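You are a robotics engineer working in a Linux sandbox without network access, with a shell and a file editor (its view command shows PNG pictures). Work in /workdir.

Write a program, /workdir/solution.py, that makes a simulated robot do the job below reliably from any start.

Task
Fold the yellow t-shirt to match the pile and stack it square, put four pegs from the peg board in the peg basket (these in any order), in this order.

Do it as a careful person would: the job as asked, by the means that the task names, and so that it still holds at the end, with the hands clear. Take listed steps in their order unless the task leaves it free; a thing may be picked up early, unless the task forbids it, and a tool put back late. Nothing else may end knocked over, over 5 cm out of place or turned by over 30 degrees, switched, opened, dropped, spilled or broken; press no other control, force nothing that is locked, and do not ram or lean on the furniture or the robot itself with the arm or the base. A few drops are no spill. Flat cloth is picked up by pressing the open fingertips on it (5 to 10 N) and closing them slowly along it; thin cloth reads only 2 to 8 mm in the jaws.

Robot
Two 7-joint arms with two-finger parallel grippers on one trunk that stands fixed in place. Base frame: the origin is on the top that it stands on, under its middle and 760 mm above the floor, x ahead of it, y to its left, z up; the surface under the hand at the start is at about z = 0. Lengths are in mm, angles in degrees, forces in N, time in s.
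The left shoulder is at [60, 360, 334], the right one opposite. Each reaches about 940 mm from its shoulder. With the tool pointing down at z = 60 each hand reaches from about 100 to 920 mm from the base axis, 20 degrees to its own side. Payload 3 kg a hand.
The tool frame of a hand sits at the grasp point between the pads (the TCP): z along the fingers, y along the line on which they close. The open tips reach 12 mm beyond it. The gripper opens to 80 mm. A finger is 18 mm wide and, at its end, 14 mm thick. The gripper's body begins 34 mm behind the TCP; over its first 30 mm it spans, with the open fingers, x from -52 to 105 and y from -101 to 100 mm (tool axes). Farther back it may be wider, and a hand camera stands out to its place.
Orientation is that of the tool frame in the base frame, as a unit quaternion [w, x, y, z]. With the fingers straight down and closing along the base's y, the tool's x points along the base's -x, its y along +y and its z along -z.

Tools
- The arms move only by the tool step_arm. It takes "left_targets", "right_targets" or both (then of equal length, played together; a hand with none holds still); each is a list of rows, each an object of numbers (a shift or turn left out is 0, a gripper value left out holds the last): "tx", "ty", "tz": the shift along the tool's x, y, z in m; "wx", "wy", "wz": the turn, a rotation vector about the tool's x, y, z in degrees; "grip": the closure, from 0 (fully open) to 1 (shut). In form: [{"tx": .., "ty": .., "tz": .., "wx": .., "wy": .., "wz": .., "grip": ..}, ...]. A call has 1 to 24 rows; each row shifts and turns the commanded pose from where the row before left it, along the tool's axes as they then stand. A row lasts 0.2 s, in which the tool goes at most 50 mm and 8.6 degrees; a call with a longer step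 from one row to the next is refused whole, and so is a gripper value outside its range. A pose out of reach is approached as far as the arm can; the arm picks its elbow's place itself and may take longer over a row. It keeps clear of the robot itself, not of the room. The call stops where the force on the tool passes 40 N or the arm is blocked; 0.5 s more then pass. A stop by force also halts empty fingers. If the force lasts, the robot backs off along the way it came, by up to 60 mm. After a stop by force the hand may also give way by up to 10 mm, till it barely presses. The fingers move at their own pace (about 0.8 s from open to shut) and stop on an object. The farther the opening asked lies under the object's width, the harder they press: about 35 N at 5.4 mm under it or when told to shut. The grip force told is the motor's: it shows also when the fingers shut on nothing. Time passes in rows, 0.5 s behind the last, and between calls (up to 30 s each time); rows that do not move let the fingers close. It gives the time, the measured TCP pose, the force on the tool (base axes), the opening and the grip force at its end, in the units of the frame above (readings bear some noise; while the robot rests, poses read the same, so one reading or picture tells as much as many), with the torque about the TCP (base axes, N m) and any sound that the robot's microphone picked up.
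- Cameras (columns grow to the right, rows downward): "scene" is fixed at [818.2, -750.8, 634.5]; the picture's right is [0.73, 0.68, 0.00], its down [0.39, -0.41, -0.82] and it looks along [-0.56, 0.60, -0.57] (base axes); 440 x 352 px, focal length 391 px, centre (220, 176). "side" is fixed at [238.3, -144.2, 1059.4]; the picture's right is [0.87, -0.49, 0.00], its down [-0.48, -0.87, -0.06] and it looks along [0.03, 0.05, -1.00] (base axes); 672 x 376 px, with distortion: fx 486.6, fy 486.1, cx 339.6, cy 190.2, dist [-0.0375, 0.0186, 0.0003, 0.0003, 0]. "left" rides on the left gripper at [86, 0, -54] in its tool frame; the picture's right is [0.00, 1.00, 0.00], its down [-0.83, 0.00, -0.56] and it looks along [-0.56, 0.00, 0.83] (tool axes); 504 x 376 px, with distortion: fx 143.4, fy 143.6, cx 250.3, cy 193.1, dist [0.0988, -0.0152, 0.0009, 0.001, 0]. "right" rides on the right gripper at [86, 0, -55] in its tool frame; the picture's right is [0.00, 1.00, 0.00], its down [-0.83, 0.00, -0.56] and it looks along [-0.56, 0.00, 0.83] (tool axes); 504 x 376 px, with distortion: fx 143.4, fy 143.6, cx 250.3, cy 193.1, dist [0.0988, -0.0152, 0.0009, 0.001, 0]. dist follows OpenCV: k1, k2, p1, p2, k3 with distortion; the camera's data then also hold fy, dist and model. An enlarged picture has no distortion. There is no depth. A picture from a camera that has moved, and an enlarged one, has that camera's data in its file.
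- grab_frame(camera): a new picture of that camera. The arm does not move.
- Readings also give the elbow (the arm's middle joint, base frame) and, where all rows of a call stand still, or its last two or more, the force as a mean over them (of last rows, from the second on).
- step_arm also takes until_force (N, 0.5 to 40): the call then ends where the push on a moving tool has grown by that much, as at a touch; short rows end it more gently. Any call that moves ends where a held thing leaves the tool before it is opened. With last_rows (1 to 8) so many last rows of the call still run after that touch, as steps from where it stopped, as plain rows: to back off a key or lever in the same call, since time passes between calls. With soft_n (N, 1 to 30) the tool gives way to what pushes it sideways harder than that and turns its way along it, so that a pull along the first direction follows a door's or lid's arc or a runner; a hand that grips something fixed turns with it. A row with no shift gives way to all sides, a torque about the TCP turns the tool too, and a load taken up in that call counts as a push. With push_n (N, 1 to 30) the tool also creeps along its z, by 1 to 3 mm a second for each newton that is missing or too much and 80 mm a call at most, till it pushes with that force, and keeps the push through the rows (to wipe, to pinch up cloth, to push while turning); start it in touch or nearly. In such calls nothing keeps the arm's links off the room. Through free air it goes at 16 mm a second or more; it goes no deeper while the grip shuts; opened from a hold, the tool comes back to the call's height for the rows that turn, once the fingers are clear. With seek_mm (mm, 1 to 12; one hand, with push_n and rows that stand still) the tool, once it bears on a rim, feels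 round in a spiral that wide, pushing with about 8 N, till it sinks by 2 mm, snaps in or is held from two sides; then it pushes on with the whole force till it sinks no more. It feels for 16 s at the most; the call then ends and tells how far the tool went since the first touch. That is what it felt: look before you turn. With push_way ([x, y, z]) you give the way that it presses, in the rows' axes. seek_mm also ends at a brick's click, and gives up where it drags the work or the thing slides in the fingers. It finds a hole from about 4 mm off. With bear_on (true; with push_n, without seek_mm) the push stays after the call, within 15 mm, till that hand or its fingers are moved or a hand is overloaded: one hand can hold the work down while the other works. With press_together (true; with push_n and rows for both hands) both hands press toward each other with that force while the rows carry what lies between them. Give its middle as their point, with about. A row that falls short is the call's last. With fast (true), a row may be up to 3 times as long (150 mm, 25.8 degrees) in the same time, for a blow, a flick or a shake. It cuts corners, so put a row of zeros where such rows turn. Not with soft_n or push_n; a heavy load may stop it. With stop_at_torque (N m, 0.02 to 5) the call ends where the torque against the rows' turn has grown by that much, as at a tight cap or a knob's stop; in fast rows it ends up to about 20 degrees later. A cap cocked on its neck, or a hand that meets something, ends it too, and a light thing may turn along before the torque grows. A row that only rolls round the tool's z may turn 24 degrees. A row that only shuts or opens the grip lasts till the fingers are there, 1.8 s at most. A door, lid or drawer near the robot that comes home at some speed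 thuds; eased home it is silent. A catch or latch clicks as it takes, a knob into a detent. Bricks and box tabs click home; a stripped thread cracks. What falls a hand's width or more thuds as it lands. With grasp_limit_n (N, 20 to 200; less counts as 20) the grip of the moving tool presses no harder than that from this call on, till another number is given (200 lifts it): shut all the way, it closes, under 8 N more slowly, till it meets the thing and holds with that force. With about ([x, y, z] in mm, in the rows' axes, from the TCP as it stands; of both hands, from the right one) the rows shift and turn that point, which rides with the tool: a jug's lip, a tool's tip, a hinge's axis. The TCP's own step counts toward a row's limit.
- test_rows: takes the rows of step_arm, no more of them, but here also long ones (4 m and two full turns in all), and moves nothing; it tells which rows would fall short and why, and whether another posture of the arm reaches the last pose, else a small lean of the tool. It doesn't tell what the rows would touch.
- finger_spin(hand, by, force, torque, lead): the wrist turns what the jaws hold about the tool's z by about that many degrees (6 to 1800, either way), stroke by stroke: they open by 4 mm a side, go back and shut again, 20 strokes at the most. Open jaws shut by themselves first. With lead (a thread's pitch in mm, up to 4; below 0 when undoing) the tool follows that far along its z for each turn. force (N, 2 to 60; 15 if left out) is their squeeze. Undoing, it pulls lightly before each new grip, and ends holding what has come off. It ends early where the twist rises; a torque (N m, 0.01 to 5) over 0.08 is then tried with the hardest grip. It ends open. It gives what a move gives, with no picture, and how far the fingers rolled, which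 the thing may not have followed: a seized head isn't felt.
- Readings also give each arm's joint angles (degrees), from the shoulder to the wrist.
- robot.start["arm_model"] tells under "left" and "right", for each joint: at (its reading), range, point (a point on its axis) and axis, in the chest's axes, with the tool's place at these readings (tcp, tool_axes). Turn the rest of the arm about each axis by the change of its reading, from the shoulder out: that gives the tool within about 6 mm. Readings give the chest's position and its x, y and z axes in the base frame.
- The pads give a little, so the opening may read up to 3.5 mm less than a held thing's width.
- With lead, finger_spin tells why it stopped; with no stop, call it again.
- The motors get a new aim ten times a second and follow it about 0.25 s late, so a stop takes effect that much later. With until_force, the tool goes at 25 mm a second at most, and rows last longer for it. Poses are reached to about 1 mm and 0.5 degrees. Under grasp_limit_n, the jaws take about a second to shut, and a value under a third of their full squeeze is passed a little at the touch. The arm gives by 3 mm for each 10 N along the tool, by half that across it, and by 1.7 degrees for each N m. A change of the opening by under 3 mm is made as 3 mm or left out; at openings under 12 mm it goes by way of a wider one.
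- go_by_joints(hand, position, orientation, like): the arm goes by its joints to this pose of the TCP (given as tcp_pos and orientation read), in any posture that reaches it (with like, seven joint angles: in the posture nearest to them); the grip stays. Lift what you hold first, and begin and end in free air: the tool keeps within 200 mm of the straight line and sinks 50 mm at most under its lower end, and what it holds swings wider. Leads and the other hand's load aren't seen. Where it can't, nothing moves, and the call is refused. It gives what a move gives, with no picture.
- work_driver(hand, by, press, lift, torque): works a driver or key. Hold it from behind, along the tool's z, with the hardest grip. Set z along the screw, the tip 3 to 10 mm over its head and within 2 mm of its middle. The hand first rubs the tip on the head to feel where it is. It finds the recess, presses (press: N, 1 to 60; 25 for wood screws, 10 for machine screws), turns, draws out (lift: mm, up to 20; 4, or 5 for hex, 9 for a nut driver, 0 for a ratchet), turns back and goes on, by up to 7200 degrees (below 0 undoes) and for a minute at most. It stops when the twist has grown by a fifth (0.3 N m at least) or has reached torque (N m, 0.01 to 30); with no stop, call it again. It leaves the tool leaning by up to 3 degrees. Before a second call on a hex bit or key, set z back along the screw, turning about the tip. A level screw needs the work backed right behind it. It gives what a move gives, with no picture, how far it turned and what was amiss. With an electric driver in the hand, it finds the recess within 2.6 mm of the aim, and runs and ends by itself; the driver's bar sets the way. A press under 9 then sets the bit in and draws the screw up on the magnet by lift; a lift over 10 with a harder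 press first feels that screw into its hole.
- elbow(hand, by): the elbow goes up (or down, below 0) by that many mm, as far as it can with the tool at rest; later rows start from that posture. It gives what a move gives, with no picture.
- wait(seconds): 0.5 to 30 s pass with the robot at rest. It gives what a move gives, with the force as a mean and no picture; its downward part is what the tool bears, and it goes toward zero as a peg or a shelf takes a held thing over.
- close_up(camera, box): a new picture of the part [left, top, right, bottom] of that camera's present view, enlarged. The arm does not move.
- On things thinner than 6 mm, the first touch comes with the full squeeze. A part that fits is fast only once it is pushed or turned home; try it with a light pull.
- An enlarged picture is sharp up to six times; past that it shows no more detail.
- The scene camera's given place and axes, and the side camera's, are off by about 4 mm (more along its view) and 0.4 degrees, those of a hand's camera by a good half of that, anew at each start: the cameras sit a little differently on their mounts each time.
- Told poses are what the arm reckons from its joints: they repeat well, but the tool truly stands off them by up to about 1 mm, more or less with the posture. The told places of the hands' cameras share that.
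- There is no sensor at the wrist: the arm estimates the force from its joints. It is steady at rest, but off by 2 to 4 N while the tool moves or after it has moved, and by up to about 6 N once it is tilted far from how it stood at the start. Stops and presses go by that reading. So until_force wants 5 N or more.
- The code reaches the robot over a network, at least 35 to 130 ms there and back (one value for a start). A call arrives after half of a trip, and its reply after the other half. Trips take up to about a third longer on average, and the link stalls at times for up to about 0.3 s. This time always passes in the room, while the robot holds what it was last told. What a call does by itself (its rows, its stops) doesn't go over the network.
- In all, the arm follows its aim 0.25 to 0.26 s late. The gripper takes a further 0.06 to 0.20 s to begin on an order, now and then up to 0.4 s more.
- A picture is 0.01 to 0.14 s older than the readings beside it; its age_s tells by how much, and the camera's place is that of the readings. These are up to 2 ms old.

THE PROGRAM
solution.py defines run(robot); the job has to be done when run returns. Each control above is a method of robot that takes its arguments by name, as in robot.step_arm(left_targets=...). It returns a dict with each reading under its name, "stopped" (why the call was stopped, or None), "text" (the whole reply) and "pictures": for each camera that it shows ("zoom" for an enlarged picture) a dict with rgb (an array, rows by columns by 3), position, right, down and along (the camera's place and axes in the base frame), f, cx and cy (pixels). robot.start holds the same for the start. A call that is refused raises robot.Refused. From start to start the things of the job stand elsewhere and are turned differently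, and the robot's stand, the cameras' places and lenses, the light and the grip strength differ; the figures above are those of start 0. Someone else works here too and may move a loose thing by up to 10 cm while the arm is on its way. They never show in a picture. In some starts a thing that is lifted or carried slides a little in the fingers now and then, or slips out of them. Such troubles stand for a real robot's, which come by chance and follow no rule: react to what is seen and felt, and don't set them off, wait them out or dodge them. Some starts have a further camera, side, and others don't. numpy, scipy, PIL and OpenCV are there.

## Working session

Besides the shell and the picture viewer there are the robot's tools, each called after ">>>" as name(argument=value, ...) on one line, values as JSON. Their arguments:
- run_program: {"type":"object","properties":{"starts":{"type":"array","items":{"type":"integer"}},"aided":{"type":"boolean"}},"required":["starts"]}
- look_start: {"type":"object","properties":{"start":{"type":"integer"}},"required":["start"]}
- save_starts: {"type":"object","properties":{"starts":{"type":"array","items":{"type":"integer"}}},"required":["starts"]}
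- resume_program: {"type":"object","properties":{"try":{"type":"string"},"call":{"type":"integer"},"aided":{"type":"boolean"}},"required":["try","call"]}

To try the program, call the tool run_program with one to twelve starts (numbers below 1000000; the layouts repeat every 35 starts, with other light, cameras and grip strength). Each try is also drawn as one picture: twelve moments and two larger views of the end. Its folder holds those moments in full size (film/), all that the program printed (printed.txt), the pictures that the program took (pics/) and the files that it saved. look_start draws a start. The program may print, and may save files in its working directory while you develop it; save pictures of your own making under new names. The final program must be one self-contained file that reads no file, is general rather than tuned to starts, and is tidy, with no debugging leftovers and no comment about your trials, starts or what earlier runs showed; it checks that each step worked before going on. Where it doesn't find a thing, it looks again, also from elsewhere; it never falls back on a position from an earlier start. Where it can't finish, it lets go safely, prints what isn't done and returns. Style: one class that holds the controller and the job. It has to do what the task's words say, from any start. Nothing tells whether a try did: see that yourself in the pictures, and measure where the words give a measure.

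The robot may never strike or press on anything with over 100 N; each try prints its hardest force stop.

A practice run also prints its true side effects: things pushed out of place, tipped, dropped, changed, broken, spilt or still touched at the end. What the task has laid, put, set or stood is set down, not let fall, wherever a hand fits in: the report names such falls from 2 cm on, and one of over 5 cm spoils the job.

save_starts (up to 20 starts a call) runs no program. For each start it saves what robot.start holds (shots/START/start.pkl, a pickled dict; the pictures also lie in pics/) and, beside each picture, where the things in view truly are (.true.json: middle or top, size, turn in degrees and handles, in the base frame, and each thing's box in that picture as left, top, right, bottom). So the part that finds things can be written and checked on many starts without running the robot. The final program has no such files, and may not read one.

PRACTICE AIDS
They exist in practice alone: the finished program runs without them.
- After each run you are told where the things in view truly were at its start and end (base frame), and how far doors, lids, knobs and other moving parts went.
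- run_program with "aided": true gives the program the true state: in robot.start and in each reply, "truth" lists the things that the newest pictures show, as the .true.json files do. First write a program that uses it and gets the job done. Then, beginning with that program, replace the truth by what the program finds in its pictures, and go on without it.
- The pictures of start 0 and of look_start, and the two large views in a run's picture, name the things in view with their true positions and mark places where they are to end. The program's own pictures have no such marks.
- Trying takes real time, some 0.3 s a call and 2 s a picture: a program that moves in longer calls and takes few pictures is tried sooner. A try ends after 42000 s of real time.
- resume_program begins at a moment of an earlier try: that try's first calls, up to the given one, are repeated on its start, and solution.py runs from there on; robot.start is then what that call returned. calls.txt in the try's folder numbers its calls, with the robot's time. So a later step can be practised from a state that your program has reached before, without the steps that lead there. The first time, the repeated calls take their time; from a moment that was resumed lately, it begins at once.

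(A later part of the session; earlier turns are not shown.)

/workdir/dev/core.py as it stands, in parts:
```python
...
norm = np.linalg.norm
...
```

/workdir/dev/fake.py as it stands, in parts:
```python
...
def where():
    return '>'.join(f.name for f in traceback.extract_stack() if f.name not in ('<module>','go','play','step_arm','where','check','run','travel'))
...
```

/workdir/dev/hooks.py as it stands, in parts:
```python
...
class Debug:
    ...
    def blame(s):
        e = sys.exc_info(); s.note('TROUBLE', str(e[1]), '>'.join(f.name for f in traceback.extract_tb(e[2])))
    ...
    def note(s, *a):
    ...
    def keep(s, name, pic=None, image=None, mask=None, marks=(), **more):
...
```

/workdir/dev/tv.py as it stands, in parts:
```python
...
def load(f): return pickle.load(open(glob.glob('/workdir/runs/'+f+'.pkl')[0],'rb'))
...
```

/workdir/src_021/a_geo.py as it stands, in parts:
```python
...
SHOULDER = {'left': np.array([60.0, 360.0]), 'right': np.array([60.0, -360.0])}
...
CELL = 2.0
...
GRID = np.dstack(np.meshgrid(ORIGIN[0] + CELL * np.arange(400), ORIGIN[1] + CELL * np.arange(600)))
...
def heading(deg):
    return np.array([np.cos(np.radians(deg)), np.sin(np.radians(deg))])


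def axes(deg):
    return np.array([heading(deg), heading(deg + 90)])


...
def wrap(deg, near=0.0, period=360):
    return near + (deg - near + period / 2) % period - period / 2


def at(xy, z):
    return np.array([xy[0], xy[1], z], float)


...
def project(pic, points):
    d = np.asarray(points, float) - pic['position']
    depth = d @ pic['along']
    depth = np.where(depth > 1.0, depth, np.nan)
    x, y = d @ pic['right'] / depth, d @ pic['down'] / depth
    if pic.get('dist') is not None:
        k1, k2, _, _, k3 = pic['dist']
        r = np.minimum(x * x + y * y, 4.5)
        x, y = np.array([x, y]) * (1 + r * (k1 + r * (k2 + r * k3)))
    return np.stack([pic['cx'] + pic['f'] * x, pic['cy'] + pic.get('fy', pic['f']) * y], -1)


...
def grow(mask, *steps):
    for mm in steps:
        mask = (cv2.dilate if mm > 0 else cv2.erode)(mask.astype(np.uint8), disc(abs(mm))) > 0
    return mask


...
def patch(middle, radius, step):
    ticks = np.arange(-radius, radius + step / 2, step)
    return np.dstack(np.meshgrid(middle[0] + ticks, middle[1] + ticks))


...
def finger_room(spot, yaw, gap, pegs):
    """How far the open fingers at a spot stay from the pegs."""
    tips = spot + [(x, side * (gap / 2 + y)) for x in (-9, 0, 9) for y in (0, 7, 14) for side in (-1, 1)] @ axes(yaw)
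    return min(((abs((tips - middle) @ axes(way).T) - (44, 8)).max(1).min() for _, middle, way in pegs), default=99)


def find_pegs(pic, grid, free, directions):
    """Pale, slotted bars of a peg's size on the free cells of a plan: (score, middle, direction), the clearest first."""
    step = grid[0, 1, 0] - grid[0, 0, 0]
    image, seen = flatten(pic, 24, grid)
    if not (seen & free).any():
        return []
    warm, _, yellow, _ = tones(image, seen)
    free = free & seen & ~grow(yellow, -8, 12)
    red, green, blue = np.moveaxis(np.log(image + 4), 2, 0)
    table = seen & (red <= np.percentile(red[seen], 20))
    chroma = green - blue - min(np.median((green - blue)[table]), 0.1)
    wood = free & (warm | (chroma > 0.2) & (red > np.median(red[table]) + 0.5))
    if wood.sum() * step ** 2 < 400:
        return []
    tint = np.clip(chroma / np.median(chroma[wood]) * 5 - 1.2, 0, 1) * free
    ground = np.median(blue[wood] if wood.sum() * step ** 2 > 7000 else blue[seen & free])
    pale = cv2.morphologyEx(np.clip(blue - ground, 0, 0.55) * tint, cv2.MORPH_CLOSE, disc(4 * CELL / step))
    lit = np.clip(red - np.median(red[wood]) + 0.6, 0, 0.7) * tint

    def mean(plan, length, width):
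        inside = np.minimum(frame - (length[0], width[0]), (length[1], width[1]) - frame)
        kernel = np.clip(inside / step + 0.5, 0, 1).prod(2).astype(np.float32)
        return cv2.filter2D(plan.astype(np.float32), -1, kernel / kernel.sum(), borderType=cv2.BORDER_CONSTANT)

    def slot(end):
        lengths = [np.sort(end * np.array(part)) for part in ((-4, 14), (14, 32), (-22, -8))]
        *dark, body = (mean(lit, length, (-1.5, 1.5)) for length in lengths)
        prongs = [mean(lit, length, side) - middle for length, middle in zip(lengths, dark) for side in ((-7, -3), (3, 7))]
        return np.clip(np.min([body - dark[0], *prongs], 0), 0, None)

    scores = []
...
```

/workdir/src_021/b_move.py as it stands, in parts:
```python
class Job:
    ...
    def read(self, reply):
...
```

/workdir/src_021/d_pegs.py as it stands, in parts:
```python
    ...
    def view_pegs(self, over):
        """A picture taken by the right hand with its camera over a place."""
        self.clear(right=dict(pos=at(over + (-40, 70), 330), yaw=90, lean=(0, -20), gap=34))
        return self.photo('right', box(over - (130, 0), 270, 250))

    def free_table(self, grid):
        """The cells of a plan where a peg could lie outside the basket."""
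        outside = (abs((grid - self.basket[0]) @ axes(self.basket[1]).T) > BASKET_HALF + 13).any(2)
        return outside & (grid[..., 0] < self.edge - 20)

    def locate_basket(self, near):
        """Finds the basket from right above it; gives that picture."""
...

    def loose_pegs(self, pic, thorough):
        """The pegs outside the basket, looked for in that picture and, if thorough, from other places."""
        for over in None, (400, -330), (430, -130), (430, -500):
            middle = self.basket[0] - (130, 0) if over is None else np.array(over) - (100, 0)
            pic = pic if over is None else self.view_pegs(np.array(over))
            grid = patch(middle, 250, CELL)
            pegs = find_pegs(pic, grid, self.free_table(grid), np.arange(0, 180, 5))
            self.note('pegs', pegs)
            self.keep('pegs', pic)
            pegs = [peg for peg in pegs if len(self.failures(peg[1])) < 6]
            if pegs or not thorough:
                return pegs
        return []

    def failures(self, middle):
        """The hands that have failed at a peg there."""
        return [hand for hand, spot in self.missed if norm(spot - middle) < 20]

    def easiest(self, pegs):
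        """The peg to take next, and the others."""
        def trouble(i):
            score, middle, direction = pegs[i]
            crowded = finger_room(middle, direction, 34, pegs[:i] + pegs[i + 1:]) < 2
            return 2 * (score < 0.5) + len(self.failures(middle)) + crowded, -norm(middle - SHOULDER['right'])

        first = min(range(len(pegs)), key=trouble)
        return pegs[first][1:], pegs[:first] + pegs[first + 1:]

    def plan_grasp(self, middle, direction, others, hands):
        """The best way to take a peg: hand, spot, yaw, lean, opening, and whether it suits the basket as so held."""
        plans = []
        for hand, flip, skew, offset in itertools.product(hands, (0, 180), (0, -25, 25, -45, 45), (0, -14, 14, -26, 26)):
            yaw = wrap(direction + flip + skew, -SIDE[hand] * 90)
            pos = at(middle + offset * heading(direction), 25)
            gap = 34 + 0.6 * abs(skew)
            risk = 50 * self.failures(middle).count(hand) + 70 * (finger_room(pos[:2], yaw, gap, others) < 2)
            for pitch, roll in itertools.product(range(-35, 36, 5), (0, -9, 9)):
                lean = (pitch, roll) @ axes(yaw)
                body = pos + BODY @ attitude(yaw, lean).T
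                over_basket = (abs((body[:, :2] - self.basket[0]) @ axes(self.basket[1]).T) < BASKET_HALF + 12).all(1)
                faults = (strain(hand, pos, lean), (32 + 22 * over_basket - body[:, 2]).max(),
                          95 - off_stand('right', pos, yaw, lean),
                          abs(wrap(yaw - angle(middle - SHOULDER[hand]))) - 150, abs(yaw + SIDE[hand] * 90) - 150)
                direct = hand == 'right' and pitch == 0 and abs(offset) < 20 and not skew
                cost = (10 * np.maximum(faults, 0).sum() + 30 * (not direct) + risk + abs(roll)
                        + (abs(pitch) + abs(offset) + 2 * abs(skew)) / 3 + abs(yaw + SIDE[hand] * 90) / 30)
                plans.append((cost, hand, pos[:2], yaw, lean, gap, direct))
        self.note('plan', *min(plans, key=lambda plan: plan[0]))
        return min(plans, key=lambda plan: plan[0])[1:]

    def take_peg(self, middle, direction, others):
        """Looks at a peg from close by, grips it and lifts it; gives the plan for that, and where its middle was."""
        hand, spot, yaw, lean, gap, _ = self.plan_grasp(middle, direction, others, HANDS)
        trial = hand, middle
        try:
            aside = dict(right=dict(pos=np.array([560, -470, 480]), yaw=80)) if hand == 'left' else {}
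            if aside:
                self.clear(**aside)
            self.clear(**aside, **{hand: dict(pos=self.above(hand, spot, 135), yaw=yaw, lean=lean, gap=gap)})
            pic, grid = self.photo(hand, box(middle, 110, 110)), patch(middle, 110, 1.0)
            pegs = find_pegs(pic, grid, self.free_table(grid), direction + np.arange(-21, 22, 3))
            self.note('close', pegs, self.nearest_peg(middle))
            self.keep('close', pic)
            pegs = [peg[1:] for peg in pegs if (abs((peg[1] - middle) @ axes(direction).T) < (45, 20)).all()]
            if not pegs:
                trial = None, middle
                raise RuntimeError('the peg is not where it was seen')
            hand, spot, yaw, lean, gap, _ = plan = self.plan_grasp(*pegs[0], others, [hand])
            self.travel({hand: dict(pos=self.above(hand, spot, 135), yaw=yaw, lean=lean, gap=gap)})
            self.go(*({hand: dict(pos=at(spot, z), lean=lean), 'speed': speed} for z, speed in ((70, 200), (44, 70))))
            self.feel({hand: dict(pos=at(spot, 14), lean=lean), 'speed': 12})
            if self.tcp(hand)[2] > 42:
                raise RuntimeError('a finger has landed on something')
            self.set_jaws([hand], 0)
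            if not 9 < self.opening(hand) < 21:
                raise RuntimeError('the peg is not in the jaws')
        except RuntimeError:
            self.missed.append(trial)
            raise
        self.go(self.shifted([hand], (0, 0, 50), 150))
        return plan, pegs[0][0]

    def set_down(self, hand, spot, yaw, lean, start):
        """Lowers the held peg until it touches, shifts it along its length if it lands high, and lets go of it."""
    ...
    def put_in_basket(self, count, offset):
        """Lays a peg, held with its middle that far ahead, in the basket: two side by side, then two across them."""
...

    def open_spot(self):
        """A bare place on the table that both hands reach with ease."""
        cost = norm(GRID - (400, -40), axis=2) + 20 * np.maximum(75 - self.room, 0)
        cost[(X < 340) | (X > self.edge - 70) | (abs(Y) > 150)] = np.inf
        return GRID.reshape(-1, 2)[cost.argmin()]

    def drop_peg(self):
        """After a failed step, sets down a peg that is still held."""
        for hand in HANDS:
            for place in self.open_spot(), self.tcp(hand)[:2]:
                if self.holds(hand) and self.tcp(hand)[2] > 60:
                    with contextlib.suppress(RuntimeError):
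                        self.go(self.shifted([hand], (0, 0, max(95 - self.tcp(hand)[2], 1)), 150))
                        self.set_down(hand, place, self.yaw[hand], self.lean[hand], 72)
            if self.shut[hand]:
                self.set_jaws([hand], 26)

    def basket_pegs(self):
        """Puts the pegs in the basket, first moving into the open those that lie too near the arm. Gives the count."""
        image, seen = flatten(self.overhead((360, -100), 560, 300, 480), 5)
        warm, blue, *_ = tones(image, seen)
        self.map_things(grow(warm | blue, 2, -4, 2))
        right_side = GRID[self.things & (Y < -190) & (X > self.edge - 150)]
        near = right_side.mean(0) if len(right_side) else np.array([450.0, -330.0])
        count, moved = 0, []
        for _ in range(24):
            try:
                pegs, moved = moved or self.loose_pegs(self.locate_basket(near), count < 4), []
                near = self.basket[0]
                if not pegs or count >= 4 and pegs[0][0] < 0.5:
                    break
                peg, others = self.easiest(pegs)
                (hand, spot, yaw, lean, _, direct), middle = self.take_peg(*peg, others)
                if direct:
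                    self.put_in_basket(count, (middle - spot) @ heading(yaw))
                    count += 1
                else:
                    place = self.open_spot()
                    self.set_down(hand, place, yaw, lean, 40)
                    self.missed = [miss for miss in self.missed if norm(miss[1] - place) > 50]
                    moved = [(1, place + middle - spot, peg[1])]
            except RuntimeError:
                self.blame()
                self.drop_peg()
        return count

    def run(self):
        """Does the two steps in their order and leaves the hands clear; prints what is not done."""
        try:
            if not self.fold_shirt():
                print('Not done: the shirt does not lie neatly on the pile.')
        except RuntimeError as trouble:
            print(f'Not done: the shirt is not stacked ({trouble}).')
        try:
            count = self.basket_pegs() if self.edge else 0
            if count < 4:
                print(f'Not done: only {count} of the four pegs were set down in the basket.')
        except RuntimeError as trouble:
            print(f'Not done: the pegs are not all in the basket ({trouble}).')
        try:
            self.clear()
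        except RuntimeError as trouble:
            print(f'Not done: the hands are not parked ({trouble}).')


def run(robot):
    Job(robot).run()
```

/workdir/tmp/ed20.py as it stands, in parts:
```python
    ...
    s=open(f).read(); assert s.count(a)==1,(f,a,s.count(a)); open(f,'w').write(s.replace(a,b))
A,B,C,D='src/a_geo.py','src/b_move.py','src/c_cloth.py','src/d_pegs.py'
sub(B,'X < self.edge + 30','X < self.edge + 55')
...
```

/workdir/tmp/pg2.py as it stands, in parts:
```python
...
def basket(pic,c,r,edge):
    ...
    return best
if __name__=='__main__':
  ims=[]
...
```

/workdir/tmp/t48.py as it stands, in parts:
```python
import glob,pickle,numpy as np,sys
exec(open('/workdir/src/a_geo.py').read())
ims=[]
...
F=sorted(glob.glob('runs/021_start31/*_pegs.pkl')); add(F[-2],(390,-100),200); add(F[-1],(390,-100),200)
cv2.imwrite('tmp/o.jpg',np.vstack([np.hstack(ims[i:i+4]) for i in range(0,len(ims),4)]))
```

```bash
cd /workdir; ls runs/*/*_pegs.pkl | wc -l; ls runs/*/*_close.pkl | wc -l; ls runs/*/*_pegs.pkl | cut -d/ -f2 | cut -d_ -f1 | uniq -c; grep -nE 'pegs|close|TROUBLE|plan|set down|basket' runs/021_start31/log.txt | tail -60 | cut -c1-260; python3 - <<'E'
import pickle,glob
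f=sorted(glob.glob('/workdir/runs/021_start31/*_pegs.pkl'))[-1]
d=pickle.load(open(f,'rb')); print(d.keys()); print([t for t in d['truth'] if t['name']=='peg'][:2]); print(d['pic']['rgb'].shape)
E
```

```text
654
618
    127 012
    145 013
     64 014
     48 015
     28 016
     58 017
     30 018
     39 019
    115 021
357:    keep 44_close
358:    plan 30.1 left [396.0, -32.0] -93.0 [0.0, 0.0] 34.0 False
368:    TROUBLE the peg is not in the jaws basket_pegs>take_peg
371:    basket [[498.1, -341.2], 96] {'centre': [497.0, -343.0, 25.0], 'size': [150.0, 130.0, 50.0], 'yaw': 95.0, 'tilt': 0, 'foot_top_z': [0.0, 50.0]}
372:    pegs []
373:    keep 45_pegs
375:    pegs []
376:    keep 46_pegs
378:    pegs [[0.6000000238418579, [402.0, -34.0], 90]]
379:    keep 47_pegs
380:    plan 50.0 right [402.0, -34.0] 90.0 [0.0, 0.0] 34.0 True
382:    close [[0.8299999833106995, [401.0, -40.0], 87], [0.23000000417232513, [377.0, -74.0], 81]] [[397.0, -38.0, 8.0], 87.0]
383:    keep 48_close
384:    plan 50.1 right [401.0, -40.0] 87.0 [0.0, 0.0] 34.0 True
394:    TROUBLE the peg is not in the jaws basket_pegs>take_peg
397:    basket [[498.1, -339.2], 96] {'centre': [497.0, -343.0, 25.0], 'size': [150.0, 130.0, 50.0], 'yaw': 95.0, 'tilt': 0, 'foot_top_z': [0.0, 50.0]}
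398:    pegs []
399:    keep 49_pegs
401:    pegs []
402:    keep 50_pegs
404:    pegs [[0.6700000166893005, [402.0, -38.0], 90]]
405:    keep 51_pegs
406:    plan 80.0 left [402.0, -38.0] -90.0 [0.0, 0.0] 34.0 False
409:    close [[0.8399999737739563, [396.0, -32.0], 87], [0.2199999988079071, [372.0, -66.0], 81]] [[397.0, -38.0, 8.0], 87.0]
410:    keep 52_close
411:    plan 80.1 left [396.0, -32.0] -93.0 [0.0, 0.0] 34.0 False
421:    TROUBLE the peg is not in the jaws basket_pegs>take_peg
424:    basket [[498.1, -339.2], 96] {'centre': [497.0, -343.0, 25.0], 'size': [150.0, 130.0, 50.0], 'yaw': 95.0, 'tilt': 0, 'foot_top_z': [0.0, 50.0]}
425:    pegs []
426:    keep 53_pegs
428:    pegs []
429:    keep 54_pegs
431:    pegs [[0.7099999785423279, [400.0, -38.0], 85]]
432:    keep 55_pegs
433:    plan 100.2 right [400.0, -38.0] 85.0 [0.0, 0.0] 34.0 True
435:    close [[0.8399999737739563, [401.0, -39.0], 88], [0.23000000417232513, [376.0, -74.0], 82]] [[397.0, -38.0, 8.0], 87.0]
436:    keep 56_close
437:    plan 100.1 right [401.0, -39.0] 88.0 [0.0, 0.0] 34.0 True
447:    TROUBLE the peg is not in the jaws basket_pegs>take_peg
450:    basket [[498.1, -339.2], 96] {'centre': [497.0, -343.0, 25.0], 'size': [150.0, 130.0, 50.0], 'yaw': 95.0, 'tilt': 0, 'foot_top_z': [0.0, 50.0]}
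451:    pegs []
452:    keep 57_pegs
454:    pegs []
455:    keep 58_pegs
457:    pegs [[0.6299999952316284, [402.0, -34.0], 90]]
458:    keep 59_pegs
459:    plan 130.0 left [402.0, -34.0] -90.0 [0.0, 0.0] 34.0 False
462:    close [[0.8299999833106995, [396.0, -32.0], 87], [0.2199999988079071, [371.0, -69.0], 81]] [[397.0, -38.0, 8.0], 87.0]
463:    keep 60_close
464:    plan 130.1 left [396.0, -32.0] -93.0 [0.0, 0.0] 34.0 False
474:    TROUBLE the peg is not in the jaws basket_pegs>take_peg
477:    basket [[498.1, -339.2], 96] {'centre': [497.0, -343.0, 25.0], 'size': [150.0, 130.0, 50.0], 'yaw': 95.0, 'tilt': 0, 'foot_top_z': [0.0, 50.0]}
478:    pegs []
479:    keep 61_pegs
481:    pegs []
482:    keep 62_pegs
484:    pegs [[0.6200000047683716, [402.0, -40.0], 90]]
485:    keep 63_pegs
487:    pegs []
488:    keep 64_pegs
dict_keys(['pic', 'truth', 'mask', 'marks', 'time', 'edge', 'things', 'state', 'basket', 'pose'])
[{'name': 'peg', 'centre': [517.0, -345.0, 13.0], 'size': [88.0, 16.0, 16.0], 'yaw': 96.0, 'tilt': 0, 'foot_top_z': [5.0, 21.0]}, {'name': 'peg', 'centre': [372.0, -72.0, 8.0], 'size': [88.0, 16.0, 16.0], 'yaw': 82.0, 'tilt': 90, 'foot_top_z': [0.0, 16.0]}]
(376, 504, 3)
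```

```bash
cd /workdir; sed -n 380,396p runs/021_start31/log.txt | cut -c1-230; cat > tmp/t52.py <<'E'
import sys,pickle,glob,numpy as np,cv2
sys.path.insert(0,'/workdir'); from solution import *
out=[]
for f in sys.argv[1:]:
    d=pickle.load(open(f,'rb')); T=[t for t in d['truth'] if t['name']=='peg']
    im=np.ascontiguousarray(d['pic']['rgb'][:,:,::-1]).copy()
    for t in T:
        p=project(d['pic'],np.array(t['centre']))
        if np.isfinite(p).all(): cv2.putText(im,'%d'%t['tilt'],(int(p[0])+12,int(p[1])-14),0,.4,(0,255,0),1)
    out.append(cv2.resize(im,(504,376)))
while len(out)%2: out.append(out[0]*0)
cv2.imwrite('tmp/o.jpg',np.vstack([np.hstack(out[i:i+2]) for i in range(0,len(out),2)]))
E
python3 tmp/t52.py runs/021_start31/{47_pegs,48_close,46_pegs}.pkl $(ls runs/021_start33/*_pegs.pkl | tail -2 | head -1)
```

```text
    plan 50.0 right [402.0, -34.0] 90.0 [0.0, 0.0] 34.0 True
[3823|490.5] clear 3 L 400 400 340 (0 0 -0) F -1 -2 1 w40.0 g0 j-38/5 R 402 -34 135 (0 -0 0) F 1 -2 0 w33.9 g0 j12/48
    close [[0.8299999833106995, [401.0, -40.0], 87], [0.23000000417232513, [377.0, -74.0], 81]] [[397.0, -38.0, 8.0], 87.0]
    keep 48_close
    plan 50.1 right [401.0, -40.0] 87.0 [0.0, 0.0] 34.0 True
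[3831|493.1] take_peg 1 R 401 -41 135 (0 1 0) F 0 -0 0 w33.9 g0 j10/48
[3835|494.6] take_peg 4 R 400 -40 44 (1 -0 -0) F -1 -1 -1 w33.9 g0 j26/30
[3840|497.0] feel {'until_force': 5} 13 R 402 -40 28 (-1 -0 -14) F 0 0 0 w33.9 g0 j29/27
       stopped in row 9 (right hand): the force on the tool changed by as much as was asked; the commanded pose now lies on the row's line, as far along as the tool got []
[3842|497.8] feel 1 R 401 -40 31 (0 0 0) F 1 0 -1 w33.9 g0 j28/28
[3845|499.1] feel {'until_force': 5} 7 R 402 -40 28 (-1 0 -14) F 1 0 0 w33.9 g0 j29/27
       stopped in row 3 (right hand): the force on the tool changed by as much as was asked; the commanded pose now lies on the row's line, as far along as the tool got []
[3846|499.9] feel 1 R 402 -40 29 (-0 0 -0) F 1 0 -0 w33.9 g0 j28/27
[3848|501.1] take_peg 1 R 402 -40 29 (0 0 0) F 1 0 -0 w0.0 g29 j28/27
    TROUBLE the peg is not in the jaws basket_pegs>take_peg
[3850|502.4] drop_peg 1 R 402 -40 29 (0 0 0) F 1 0 -0 w26.0 g0 j28/27
[3854|504.4] clear 7 L 400 400 340 (0 0 -0) F -1 -2 0 w40.0 g0 j-37/5 R 458 -271 330 (1 -0 0) F -0 -1 -0 w33.9 g0 j-25/35
```

View /workdir/tmp/o.jpg

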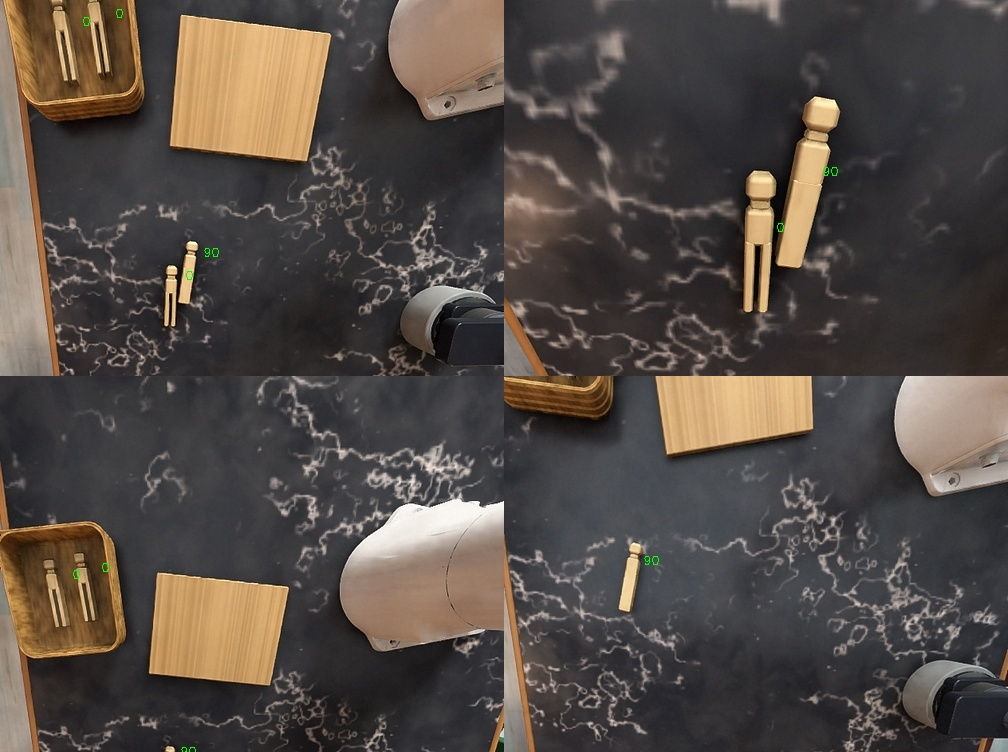

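```bash
cd /workdir; python3 - <<'E'
s=open('src/a_geo.py').read()
old=s[s.index("    ground = np.median(blue[wood] if"):s.index("    pale = cv2.morphologyEx")]
new='''    board = grow(wood, *np.array([3, -3, -24, 32]) * CELL / step)
    ground = np.where(board, np.median(blue[board & wood]) if board.any() else 0, np.median(blue[table]))
'''
open('src/a_geo.py','w').write(s.replace(old,new))
E
cat > tmp/t53.py <<'E'
import sys,pickle,glob,numpy as np,cv2,importlib.util,multiprocessing as mp
def load(p):
    sp=importlib.util.spec_from_file_location('m',p); m=importlib.util.module_from_spec(sp); sp.loader.exec_module(m); return m
cv2.setNumThreads(1)
M=[load('/workdir/src_021/a_geo.py'),load('/workdir/src/a_geo.py')]; G=M[1]
def one(f):
    d=pickle.load(open(f,'rb'))
    if not d.get('truth') or d.get('basket') is None: return None
    pic=d['pic']; B=d['basket']; T=[t for t in d['truth'] if t['name']=='peg' and 'centre' in t]
    c=pic['position']+pic['along']*(24-pic['position'][2])/pic['along'][2]
    close='close' in f
    if close:
        if not T: return None
        t0=min(T,key=lambda t:np.linalg.norm(d['pose']['right' if d['pose']['right'][0][2]<d['pose']['left'][0][2] else 'left'][0][:2]-t['centre'][:2]))
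        grid=G.patch(np.array(t0['centre'][:2]),110,1.0); dirs=t0['yaw']+np.arange(-21,22,3)+1; T=[t for t in T if abs(G.wrap(t['yaw']-t0['yaw'],0,180))<22]
    else: grid=G.patch(pic['position'][:2]-(100,0),250,2.0); dirs=np.arange(0,180,5)
    free=lambda g:(abs((g-B[0])@G.axes(B[1]).T)>G.BASKET_HALF+13).any(-1)&(g[...,0]<d['edge']-20)
    H,W=pic['rgb'].shape[:2]; res=[]
    for m in M[int(sys.argv[2]):]:
        P=m.find_pegs(pic,grid,free(grid),dirs); used=set(); rows=[]
        for t in T:
            p=np.array(t['centre'][:2]); ends=[G.at(p+s*46*G.heading(t['yaw']),16) for s in (-1,1)]; uv=G.project(pic,ends)
            vis=free(p) and (uv>3).all() and (uv<(W-3,H-3)).all() and abs(p-grid.mean((0,1))).max()<(grid[0,-1,0]-grid[0,0,0])/2-50
            hit=[i for i,q in enumerate(P) if (abs((q[1]-p)@G.axes(t['yaw']).T)<(35,14)).all()]; used|=set(hit)
            if vis: rows.append(('T',P[hit[0]][0] if hit else 0,t['tilt'],t['centre'][2],abs((P[hit[0]][1]-p)@G.axes(t['yaw']).T) if hit else None,p))
        allT=[np.array(t['centre'][:2]) for t in d['truth'] if t['name']=='peg' and 'centre' in t]
        rows+=[('F',q[0],q[1]) for i,q in enumerate(P) if i not in used and not (close and min(np.linalg.norm(q[1]-p) for p in allT)<35)]
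        res.append(rows)
    return f,res
if __name__=='__main__':
    F=sorted(sum([glob.glob('runs/%s_*/*_%s.pkl'%(r,k)) for r in sys.argv[1].split(',') for k in ('pegs','close')],[]))
    R=[r for r in mp.Pool(2).map(one,F,8) if r]; pickle.dump(R,open('tmp/t53.pkl','wb'))
    for k in 'pegs','close':
      for v in range(len(R[0][1])):
        rows=[(f,x) for f,res in R if k in f.split('/')[-1] for x in res[v]]
        for name,S in (('board',[(f,x) for f,x in rows if x[0]=='T' and x[3]>13 and x[2]<45]),('table',[(f,x) for f,x in rows if x[0]=='T' and x[3]<=13 and x[2]<45]),('side',[(f,x) for f,x in rows if x[0]=='T' and x[2]>=45]),('false',[(f,x) for f,x in rows if x[0]=='F'])):
            sc=[x[1] for f,x in S]
            if sc: print(k,v,name,len(sc),np.percentile(sc,[0,2,10,50,90,100]).round(2), np.percentile([x[4] for f,x in S if x[4] is not None],[50,95,100],axis=0).T.round(1).tolist() if name!='false' and max(sc)>0 else '')
        if v==len(R[0][1])-1: print([(f[5:],round(float(x[1]),2),x[-1].round().tolist()) for f,x in rows if x[0]=='F' or x[1]<.3][:25])
E
time python3 tmp/t53.py 013,014,015,016,017,018,019,021 0
```

```text
Still running in the background as job /tmp/bash_jobs.1000/e00e440eef63 (pid 18285).
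```

```bash
cd /tmp/bash_jobs.1000/e00e440eef63; ls; cat rc stdout stderr; ps aux | grep t53 | head
```

```text
pid
stderr
stdout
waiter
agent    18318  0.0  0.0   4320  2652 ?        S    14:08   0:00 grep t53cat: rc: No such file or directory
```

```bash
cd /workdir; cat > tmp/t54.py <<'E'
import sys,time,glob; sys.argv=['x','021','0']; sys.path.insert(0,'tmp'); import t53
for f in 'runs/021_start31/47_pegs.pkl','runs/021_start31/48_close.pkl':
    t=time.process_time(); r=t53.one(f); print(time.process_time()-t, r)
E
python3 tmp/t54.py; cat /tmp/bash_jobs.1000/e00e440eef63/stdout
```

```text
5.3441275049999994 ('runs/021_start31/47_pegs.pkl', [[('T', 0, 90, 8.0, None, array([372., -72.])), ('T', np.float32(0.6699271), 0, 8.0, array([5.34422322, 4.52650839]), array([397., -38.]))], [('T', np.float32(0.21037675), 90, 8.0, array([1.99377707, 5.55651446]), array([372., -72.])), ('T', np.float32(0.7266781), 0, 8.0, array([3.34696415, 4.6311803 ]), array([397., -38.])), ('F', np.float32(0.24662457), array([ 107.8, -332.9])), ('F', np.float32(0.21637276), array([  99.8, -286.9]))]])
2.8478253560000004 ('runs/021_start31/48_close.pkl', [[('T', np.float32(0.23230329), 90, 8.0, array([1.19320436, 5.25131063]), array([372., -72.])), ('T', np.float32(0.8447213), 0, 8.0, array([0.78928571, 4.0468541 ]), array([397., -38.]))], [('T', np.float32(0.23138131), 90, 8.0, array([1.19320436, 5.25131063]), array([372., -72.])), ('T', np.float32(0.8367884), 0, 8.0, array([1.78791524, 4.09919005]), array([397., -38.]))]])
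```

```bash
cd /workdir; kill -- -$(cat /tmp/bash_jobs.1000/e00e440eef63/pid); sed -i 's/&(g\[...,0\]<d\[.edge.\]-20)/\&(g[...,0]<d["edge"]-20)\&(g[...,0]>150)/; s/^    R=\[r for r in mp/    F=[f for i,f in enumerate(F) if i%int(sys.argv[3])==0 or "021_start3" in f and i%2==0]\n    R=[r for r in mp/' tmp/t53.py; time OMP_NUM_THREADS=1 OPENBLAS_NUM_THREADS=1 timeout 550 python3 tmp/t53.py 013,014,015,016,017,018,019,021 1 5
```

```text
pegs 0 board 161 [0.38 0.55 0.75 0.86 0.96 1.06] [[1.7, 5.4, 8.4], [1.5, 5.7, 7.3]]
pegs 0 table 5 [0.72 0.73 0.78 0.89 1.04 1.05] [[0.5, 4.8, 5.2], [3.6, 5.8, 6.1]]
pegs 0 side 5 [0.21 0.22 0.27 0.38 0.51 0.52] [[5.9, 8.0, 8.4], [4.6, 6.6, 6.9]]
pegs 0 false 55 [0.2  0.2  0.2  0.23 0.27 0.4 ] 
[('013_start15/13_pegs.pkl', 0.2, [196.0, -596.0]), ('013_start15/23_pegs.pkl', 0.23, [197.0, -598.0]), ('013_start15/23_pegs.pkl', 0.21, [561.0, -598.0]), ('013_start15/51_pegs.pkl', 0.24, [195.0, -595.0]), ('013_start15/51_pegs.pkl', 0.21, [563.0, -595.0]), ('013_start15/71_pegs.pkl', 0.23, [195.0, -594.0]), ('013_start24/08_pegs.pkl', 0.24, [507.0, -601.0]), ('013_start26/13_pegs.pkl', 0.23, [426.0, -252.0]), ('013_start26/13_pegs.pkl', 0.22, [402.0, -212.0]), ('013_start26/13_pegs.pkl', 0.2, [426.0, -314.0]), ('013_start26/39_pegs.pkl', 0.2, [422.0, -267.0]), ('013_start26/49_pegs.pkl', 0.26, [424.0, -265.0]), ('013_start26/49_pegs.pkl', 0.22, [428.0, -325.0]), ('013_start26/49_pegs.pkl', 0.2, [502.0, -251.0]), ('013_start26/59_pegs.pkl', 0.27, [426.0, -315.0]), ('013_start26/59_pegs.pkl', 0.23, [490.0, -287.0]), ('013_start26/64_pegs.pkl', 0.29, [490.0, -286.0]), ('013_start26/64_pegs.pkl', 0.28, [424.0, -262.0]), ('013_start26/69_pegs.pkl', 0.2, [426.0, -310.0]), ('013_start27/14_pegs.pkl', 0.24, [560.0, -652.0]), ('013_start27/14_pegs.pkl',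 0.2, [478.0, -652.0]), ('013_start27/20_pegs.pkl', 0.23, [559.0, -652.0]), ('013_start27/20_pegs.pkl', 0.2, [419.0, -652.0]), ('014_start15/10_pegs.pkl', 0.22, [562.0, -598.0]), ('014_start25/23_pegs.pkl', 0.23, [554.0, -652.0])]
close 0 board 90 [0.72 0.78 0.85 0.94 1.02 1.14] [[1.5, 4.0, 5.9], [1.4, 3.9, 5.6]]
close 0 table 36 [0.8  0.81 0.83 1.08 1.16 1.19] [[4.9, 9.4, 9.9], [1.3, 4.3, 5.5]]
close 0 side 15 [0.   0.06 0.21 0.39 0.48 0.53] [[2.1, 7.4, 8.0], [1.5, 4.6, 5.3]]
close 0 false 11 [0.21 0.21 0.22 0.27 0.4  0.78] 
[('013_start26/23_close.pkl', 0.27, [430.0, -276.0]), ('013_start26/23_close.pkl', 0.21, [487.0, -310.0]), ('013_start26/34_close.pkl', 0.27, [425.0, -271.0]), ('013_start26/44_close.pkl', 0.28, [426.0, -268.0]), ('013_start26/74_close.pkl', 0.25, [432.0, -257.0]), ('014_start24/24_close.pkl', 0.78, [230.0, -356.0]), ('014_start28/22_close.pkl', 0.22, [442.0, -227.0]), ('014_start3/19_close.pkl', 0.22, [246.0, -274.0]), ('019_start6/28_close.pkl', 0.28, [479.0, -422.0]), ('019_start6/28_close.pkl', 0.22, [525.0, -358.0]), ('019_start6/54_close.pkl', 0.4, [454.0, -390.0]), ('021_start31/35_close.pkl', 0.0, [372.0, -72.0]), ('021_start31/40_close.pkl', 0.22, [373.0, -72.0]), ('021_start31/44_close.pkl', 0.21, [372.0, -72.0]), ('021_start31/48_close.pkl', 0.23, [372.0, -72.0]), ('021_start31/52_close.pkl', 0.21, [372.0, -72.0]), ('021_start31/56_close.pkl', 0.23, [372.0, -72.0]), ('021_start31/60_close.pkl', 0.21, [372.0, -72.0])]
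real	4m5.493s
user	8m0.530s
sys	0m1.112s
```

```bash
cd /workdir; python3 - <<'E'
def sub(s,a,b):
    assert s.count(a)==1,(s.count(a),a); return s.replace(a,b)
s=open('src/a_geo.py').read()
s=sub(s,'''def find_pegs(pic, grid, free, directions):
    """Pale, slotted bars of a peg's size on the free cells of a plan: (score, middle, direction), the clearest first."""''','''def same_peg(peg, middle):
    """Whether a peg, given as (score, middle, direction), is the one that was seen with its middle there."""
    return (abs((peg[1] - middle) @ axes(peg[2]).T) < (45, 15)).all()


def find_pegs(pic, grid, free, directions):
    """Pale bars of a peg's size, best with a slot, on the free cells of a plan: (score, middle, direction)."""''')
s=sub(s,'''        prongs = [mean(lit, length, side) - middle for length, middle in zip(lengths, dark) for side in ((-7, -3), (3, 7))]
''','''        prongs = [mean(lit, length, side) - middle
                  for length, middle in zip(lengths, dark) for side in ((-7, -3), (3, 7))]
''')
open('src/a_geo.py','w').write(s)

s=open('src/d_pegs.py').read()
s=sub(s,"        return outside & (grid[..., 0] < self.edge - 20)\n","        return outside & (grid > (150, -575)).all(2) & (grid[..., 0] < self.edge - 20)\n")
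a=s.index("    def loose_pegs"); b=s.index("    def easiest")
s=s[:a]+'''    def loose_pegs(self, pic, thorough):
        """The pegs outside the basket: in that picture and in the lane, or else, if thorough, anywhere in reach."""
        found = []
        for views, over in enumerate((None, (430, -130), (400, -330), (430, -500), (430, 40)), 1):
            middle = self.basket[0] - (130, 0) if over is None else np.array(over) - (100, 0)
            pic = pic if over is None else self.view_pegs(np.array(over))
            grid = patch(middle, 250, CELL)
            seen = sorted(found + find_pegs(pic, grid, self.free_table(grid), np.arange(0, 180, 5)), key=lambda p: -p[0])
            found = [peg for i, peg in enumerate(seen) if not any(same_peg(peg, other[1]) for other in seen[:i])]
            self.note('pegs', found)
            self.keep('pegs', pic)
            if views > 1 and (not thorough or any(peg[0] > 0.3 and len(self.failures(peg[1])) < 2 for peg in found)):
                break
        return found

    def failures(self, middle):
        """The hands that have failed at a peg there, each with the spot that it went for."""
        return [(hand, spot) for hand, spot in self.missed if norm(spot - middle) < 34]

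'''+s[b:]
a=s.index("    def easiest"); b=s.index("    def plan_grasp")
s=s[:a]+'''    def easiest(self, pegs, least):
        """Of the pegs that are seen at least so clearly and not given up, the one to take next, or None."""
        def trouble(peg):
            score, middle, direction = peg
            crowded = finger_room(middle, direction, 34, [other for other in pegs if other is not peg]) < 2
            return 3 * (score < 0.3) + len(self.failures(middle)) + crowded, -norm(middle - SHOULDER['right'])

        hopeful = [peg for peg in pegs if peg[0] > least and len(self.failures(peg[1])) < (8 if peg[0] > 0.3 else 2)]
        return min(hopeful, key=trouble, default=None)

'''+s[b:]
s=sub(s,'''            risk = 50 * self.failures(middle).count(hand) + 70 * (finger_room(pos[:2], yaw, gap, others) < 2)
''','''            risk = 70 * (finger_room(pos[:2], yaw, gap, others) < 2) + sum(
                45 * (failed == hand) + 25 * (norm(spot - pos[:2]) < 10) for failed, spot in self.failures(middle))
''')
s=sub(s,'''        trial = hand, middle
        try:''','''        try:''')
s=sub(s,'''            pegs = [peg[1:] for peg in pegs if (abs((peg[1] - middle) @ axes(direction).T) < (45, 20)).all()]
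            if not pegs:
                trial = None, middle
                raise RuntimeError('the peg is not where it was seen')
            hand, spot, yaw, lean, gap, _ = plan = self.plan_grasp(*pegs[0], others, [hand])
''','''            peg = next((peg for peg in pegs if same_peg(peg, middle)), None)
            if peg is None:
                hand = None
                raise RuntimeError('the peg is not where it was seen')
            others = others + [other for other in pegs if other is not peg]
            hand, spot, yaw, lean, gap, _ = plan = self.plan_grasp(*peg[1:], others, [hand])
''')
s=sub(s,"            self.missed.append(trial)\n","            self.missed.append((hand, spot))\n")
s=sub(s,"        return plan, pegs[0][0]\n","        return plan, peg[1]\n")
s=sub(s,'''    def open_spot(self):
        """A bare place on the table that both hands reach with ease."""
        cost = norm(GRID - (400, -40), axis=2) + 20 * np.maximum(75 - self.room, 0)
''','''    def open_spot(self, pegs):
        """A bare place on the table, away from those pegs, that both hands reach with ease."""
        room = np.min([self.room, *(norm(GRID - peg[1], axis=2) - 35 for peg in pegs)], 0)
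        cost = norm(GRID - (400, -40), axis=2) + 20 * np.maximum(75 - room, 0)
''')
s=sub(s,"    def drop_peg(self):","    def give_up_peg(self, others):")
s=sub(s,"for place in self.open_spot(), self","for place in self.open_spot(others), self")
a=s.index("        count, moved = 0, []"); b=s.index("    def run(self)")
s=s[:a]+'''        count, others = 0, []
        for _ in range(32):
            try:
                pegs = self.loose_pegs(self.locate_basket(near), count < 4)
                near, peg = self.basket[0], self.easiest(pegs, 0.2 if count < 4 else 0.35)
                if peg is None:
                    break
                others = [other for other in pegs if other is not peg]
                (hand, spot, yaw, lean, _, direct), middle = self.take_peg(*peg[1:], others)
                if direct:
                    self.put_in_basket(count, (middle - spot) @ heading(yaw))
                    count += 1
                else:
                    place = self.open_spot(others)
                    self.set_down(hand, place, yaw, lean, 40)
                    self.missed = [miss for miss in self.missed if norm(miss[1] - place) > 60]
            except RuntimeError:
                self.blame()
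                self.give_up_peg(others)
        return count

'''+s[b:]
open('src/d_pegs.py','w').write(s)
E
grep -hE -B4 -A3 'cannot get to its place' runs/021_*/log.txt | grep -E 'plan|refused|clear|TROUBLE' | cut -c1-200 | head -50; grep -h 'TEST cloth C' runs/022_*/log.txt | cut -c18-100
```

```text
    refused left [381.3, -99.5, 140.0]
    refused left [381.3, -99.5, 140.0]
    TROUBLE a hand cannot get to its place open_out>shake>spread>hoist>pinch>travel
[ 628| 33.2] clear 9 L 340 -63 560 (-0 1 0) F -0 -2 -1 w40.2 g0 j2/15 R 400 -400 340 (0 -0 0) F 1 1 1 w40.2 g0 j-37/-1
[3203|316.3] clear 3 L 400 400 340 (0 0 -0) F 1 0 1 w39.8 g0 j-37/1 R 561 -468 481 (-1 -2 -1) F -1 1 -0 w33.7 g0 j-11/40
[3208|319.5] clear 9 L 258 -309 151 (-10 -52 -16) F 0 2 1 w33.8 g0 j51/48 R 560 -470 480 (0 -0 0) F -2 0 -0 w33.7 g0 j-12/40
    refused left [247.6, -361.5, 135.0]
    refused left [247.6, -361.5, 135.0]
    TROUBLE a hand cannot get to its place basket_pegs>take_peg>clear>travel
[3214|323.2] clear 9 L 398 401 339 (2 -1 1) F 0 2 -1 w39.8 g0 j-39/14 R 507 -312 330 (1 1 0) F -1 -1 -0 w33.7 g0 j-27/57
[3226|328.5] clear 3 L 400 400 340 (-0 -0 -0) F 1 2 -0 w39.8 g0 j-39/13 R 561 -469 480 (-1 -1 -0) F -1 0 -0 w33.7 g0 j-12/40
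[3231|331.3] clear 9 L 260 -305 147 (-12 -59 -12) F 1 1 0 w33.8 g0 j49/45 R 560 -470 481 (0 -0 -1) F -1 1 -1 w33.7 g0 j-12/40
    refused left [248.1, -363.4, 135.0]
    refused left [248.1, -363.4, 135.0]
    TROUBLE a hand cannot get to its place basket_pegs>take_peg>clear>travel
[3237|335.3] clear 9 L 401 401 340 (-1 -1 0) F 0 0 -1 w39.8 g0 j-38/15 R 509 -312 330 (-0 0 -0) F -1 0 -0 w33.7 g0 j-27/57
[3253|341.9] clear 3 L 400 399 339 (0 1 1) F 1 1 -1 w39.8 g0 j-39/15 R 560 -468 481 (0 -2 -1) F -1 0 -1 w33.7 g0 j-12/40
[3260|344.9] clear 9 L 259 -310 149 (-11 -53 -14) F 2 2 -0 w33.8 g0 j51/48 R 560 -471 480 (-0 1 0) F -2 -1 -1 w33.7 g0 j-11/40
    refused left [248.1, -363.4, 135.0]
    refused left [248.1, -363.4, 135.0]
    TROUBLE a hand cannot get to its place basket_pegs>take_peg>clear>travel
[3265|348.6] clear 9 L 401 400 337 (-1 -0 3) F 0 1 0 w39.8 g0 j-38/13 R 510 -311 330 (-1 -0 -0) F 0 -1 -1 w33.7 g0 j-26/57
[2536|276.3] clear 3 L 400 400 340 (0 0 0) F 1 -1 -0 w39.6 g0 j-38/8 R 560 -469 479 (0 -1 1) F 0 1 -0 w33.6 g0 j-13/45
[2543|278.9] clear 9 L 284 -310 140 (-7 -37 -5) F -0 2 0 w33.6 g0 j49/42 R 560 -470 480 (0 0 0) F -1 1 -0 w33.6 g0 j-13/45
    refused left [276.5, -346.1, 135.0]
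    refused left [276.5, -346.1, 135.0]
    TROUBLE a hand cannot get to its place basket_pegs>take_peg>clear>travel
[2551|282.5] clear 9 L 402 399 343 (-2 1 -3) F -1 -1 -1 w39.6 g0 j-38/10 R 447 -284 330 (-0 2 0) F 0 -0 -0 w33.6 g0 j-43/56
[2566|288.0] clear 3 L 400 401 340 (0 -1 -0) F 1 -1 -0 w39.6 g0 j-38/10 R 562 -467 479 (-2 -3 1) F -1 -1 -2 w33.6 g0 j-13/45
[2573|291.1] clear 9 L 236 -271 151 (-15 -66 -16) F -1 -0 0 w60.6 g0 j39/42 R 559 -472 479 (1 2 1) F -1 -1 -1 w33.6 g0 j-13/45
    refused left [221.3, -337.2, 135.0]
    refused left [221.3, -337.2, 135.0]
    TROUBLE a hand cannot get to its place basket_pegs>take_peg>clear>travel
[2579|293.7] clear 8 L 398 399 340 (2 1 -0) F -0 -1 -0 w39.6 g0 j-38/12 R 445 -282 331 (1 0 -1) F 1 0 0 w33.6 g0 j-44/56
[2690|334.4] clear 3 L 400 400 340 (-0 0 -0) F 0 -0 1 w39.6 g0 j-38/12 R 558 -469 482 (2 -1 -2) F 1 -1 -1 w33.6 g0 j-9/-3
[2696|337.0] clear 9 L 234 -290 152 (-13 -49 -16) F 1 -0 2 w60.6 g0 j43/43 R 560 -470 481 (-0 0 -1) F 1 -0 1 w33.6 g0 j-9/-3
    refused left [221.3, -339.2, 135.0]
    refused left [221.3, -339.2, 135.0]
    TROUBLE a hand cannot get to its place basket_pegs>take_peg>clear>travel
[2703|340.4] clear 9 L 400 400 341 (0 0 -1) F -1 -2 -1 w39.6 g0 j-39/14 R 447 -282 331 (-1 -0 -1) F 0 -1 -1 w33.6 g0 j-24/18
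[2718|346.6] clear 3 L 400 400 340 (-0 -0 -0) F -1 -2 -1 w39.6 g0 j-38/14 R 559 -471 480 (1 1 0) F 1 -0 0 w33.6 g0 j-9/-3
[2724|349.3] clear 9 L 231 -287 144 (-12 -46 -9) F 0 -1 0 w60.6 g0 j46/45 R 560 -469 480 (-0 -1 0) F -0 -1 -1 w33.6 g0 j-9/-2
    refused left [219.3, -333.2, 135.0]
    refused left [219.3, -333.2, 135.0]
    TROUBLE a hand cannot get to its place basket_pegs>take_peg>clear>travel
[2730|351.9] clear 9 L 399 401 341 (1 -1 -1) F 1 -2 0 w39.6 g0 j-39/15 R 445 -282 331 (1 0 -1) F 1 0 -2 w33.6 g0 j-24/17
[2610|319.6] clear 3 L 400 401 340 (-0 -1 0) F 0 1 0 w39.7 g0 j-38/9 R 558 -472 480 (2 2 0) F -1 -0 -0 w33.6 g0 j-9/-6
[2616|323.7] clear 10 L 250 -326 148 (-9 -42 -13) F -1 1 1 w33.6 g0 j53/49 R 560 -468 480 (0 -2 0) F -1 -2 -0 w33.6 g0 j-9/-6
    refused left [240.8, -368.5, 135.0]
    refused left [240.8, -368.5, 135.0]
[304.0, 170.0] pitch 20 z 24.7 w 4.9 -> 4.9 held True [6.4, 3.1] None
[222.0, 234.0] pitch 26 z 17.2 w 3.8 -> 3.8 held True [8.2, 3.7] None
[204.0, 164.0] pitch 20 z 15.5 w 0.0 -> 0.0 held False [1.0, 0.9] None
[174.0, -72.0] pitch 20 z 22.2 w 4.8 -> 4.8 held True [6.4, 3.0] None
[270.0, -244.0] pitch 20 z 20.1 w 0.0 -> 0.0 held False [1.9, 1.3] None
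[294.0, -158.0] pitch 20 z 18.3 w 0.0 -> 0.0 held False [2.0, 1.3] None
[204.0, 214.0] pitch 26 z 26.0 w 3.5 -> 3.5 held True [8.0, 5.7] None
[248.0, 152.0] pitch 20 z 24.2 w 4.0 -> 4.0 held True [8.0, 3.6] None
[234.0, 104.0] pitch 20 z 24.4 w 6.0 -> 5.2 held True [7.3, 4.5] None
[274.0, -138.0] pitch 20 z 22.4 w 3.1 -> 2.0 held True [7.0, 2.3] None
[308.0, -176.0] pitch 20 z 18.7 w 1.7 -> 1.4 held True [3.8, 1.5] None
[224.0, -166.0] pitch 20 z 22.2 w 2.8 -> 2.8 held True [8.8, 5.6] None
[202.0, 212.0] pitch 26 z 21.6 w 2.5 -> 2.5 held True [5.5, 5.4] None
[216.0, 142.0] pitch 20 z 17.7 w 4.4 -> 4.3 held True [15.2, 4.2] None
[288.0, 150.0] pitch 20 z 26.2 w 3.2 -> 2.9 held True [9.1, 4.4] None
[270.0, -132.0] pitch 20 z 24.3 w 1.0 -> 1.0 held False [8.5, 0.4] None
[332.0, -216.0] pitch 20 z 17.1 w 2.2 -> 2.2 held True [9.3, 4.8] None
[228.0, -116.0] pitch 20 z 21.4 w 2.2 -> 2.2 held True [6.0, 4.2] None
[310.0, 178.0] pitch 20 z 14.5 w 0.0 -> 0.0 held False [3.7, 0.3] None
[168.0, 144.0] pitch 20 z 18.4 w 3.4 -> 3.4 held True [1.9, 1.2] None
[142.0, 108.0] pitch 20 z 20.3 w 2.2 -> 2.2 held True [5.7, 1.1] None
[336.0, -222.0] pitch 20 z 19.4 w 1.9 -> 1.9 held True [5.7, 3.4] None
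[270.0, -256.0] pitch 20 z 15.0 w 0.0 -> 0.0 held False [7.2, -0.1] None
[224.0, -232.0] pitch 26 z 16.9 w 2.4 -> 2.4 held True [3.5, 6.1] None
[142.0, 172.0] pitch 26 z 19.3 w 2.2 -> 2.2 held True [7.0, 3.0] None
[142.0, 106.0] pitch 20 z 18.3 w 3.0 -> 2.7 held True [8.1, 6.0] None
[212.0, 90.0] pitch 20 z 25.8 w 4.3 -> 3.8 held True [8.4, 3.0] None
[276.0, -140.0] pitch 20 z 24.9 w 0.4 -> 0.4 held False [6.8, 2.6] None
[320.0, -194.0] pitch 20 z 19.4 w 0.0 -> 0.0 held False [4.2, 2.6] None
[198.0, -132.0] pitch 20 z 23.2 w 2.9 -> 2.9 held True [7.3, 2.7] None
[178.0, 74.0] pitch 20 z 22.8 w 4.4 -> 3.5 held True [7.7, 5.3] None
[142.0, 172.0] pitch 26 z 18.1 w 3.5 -> 3.5 held True [6.1, 2.3] None
[210.0, 186.0] pitch 20 z 18.8 w 2.6 -> 2.6 held True [3.2, 0.7] None
[300.0, 164.0] pitch 20 z 19.0 w 3.9 -> 3.9 held True [11.4, -0.4] None
[258.0, 124.0] pitch 20 z 17.2 w 3.3 -> 3.3 held True [16.8, 4.5] None
[196.0, 118.0] pitch 20 z 21.2 w 3.6 -> 3.6 held True [9.9, 4.8] None
```

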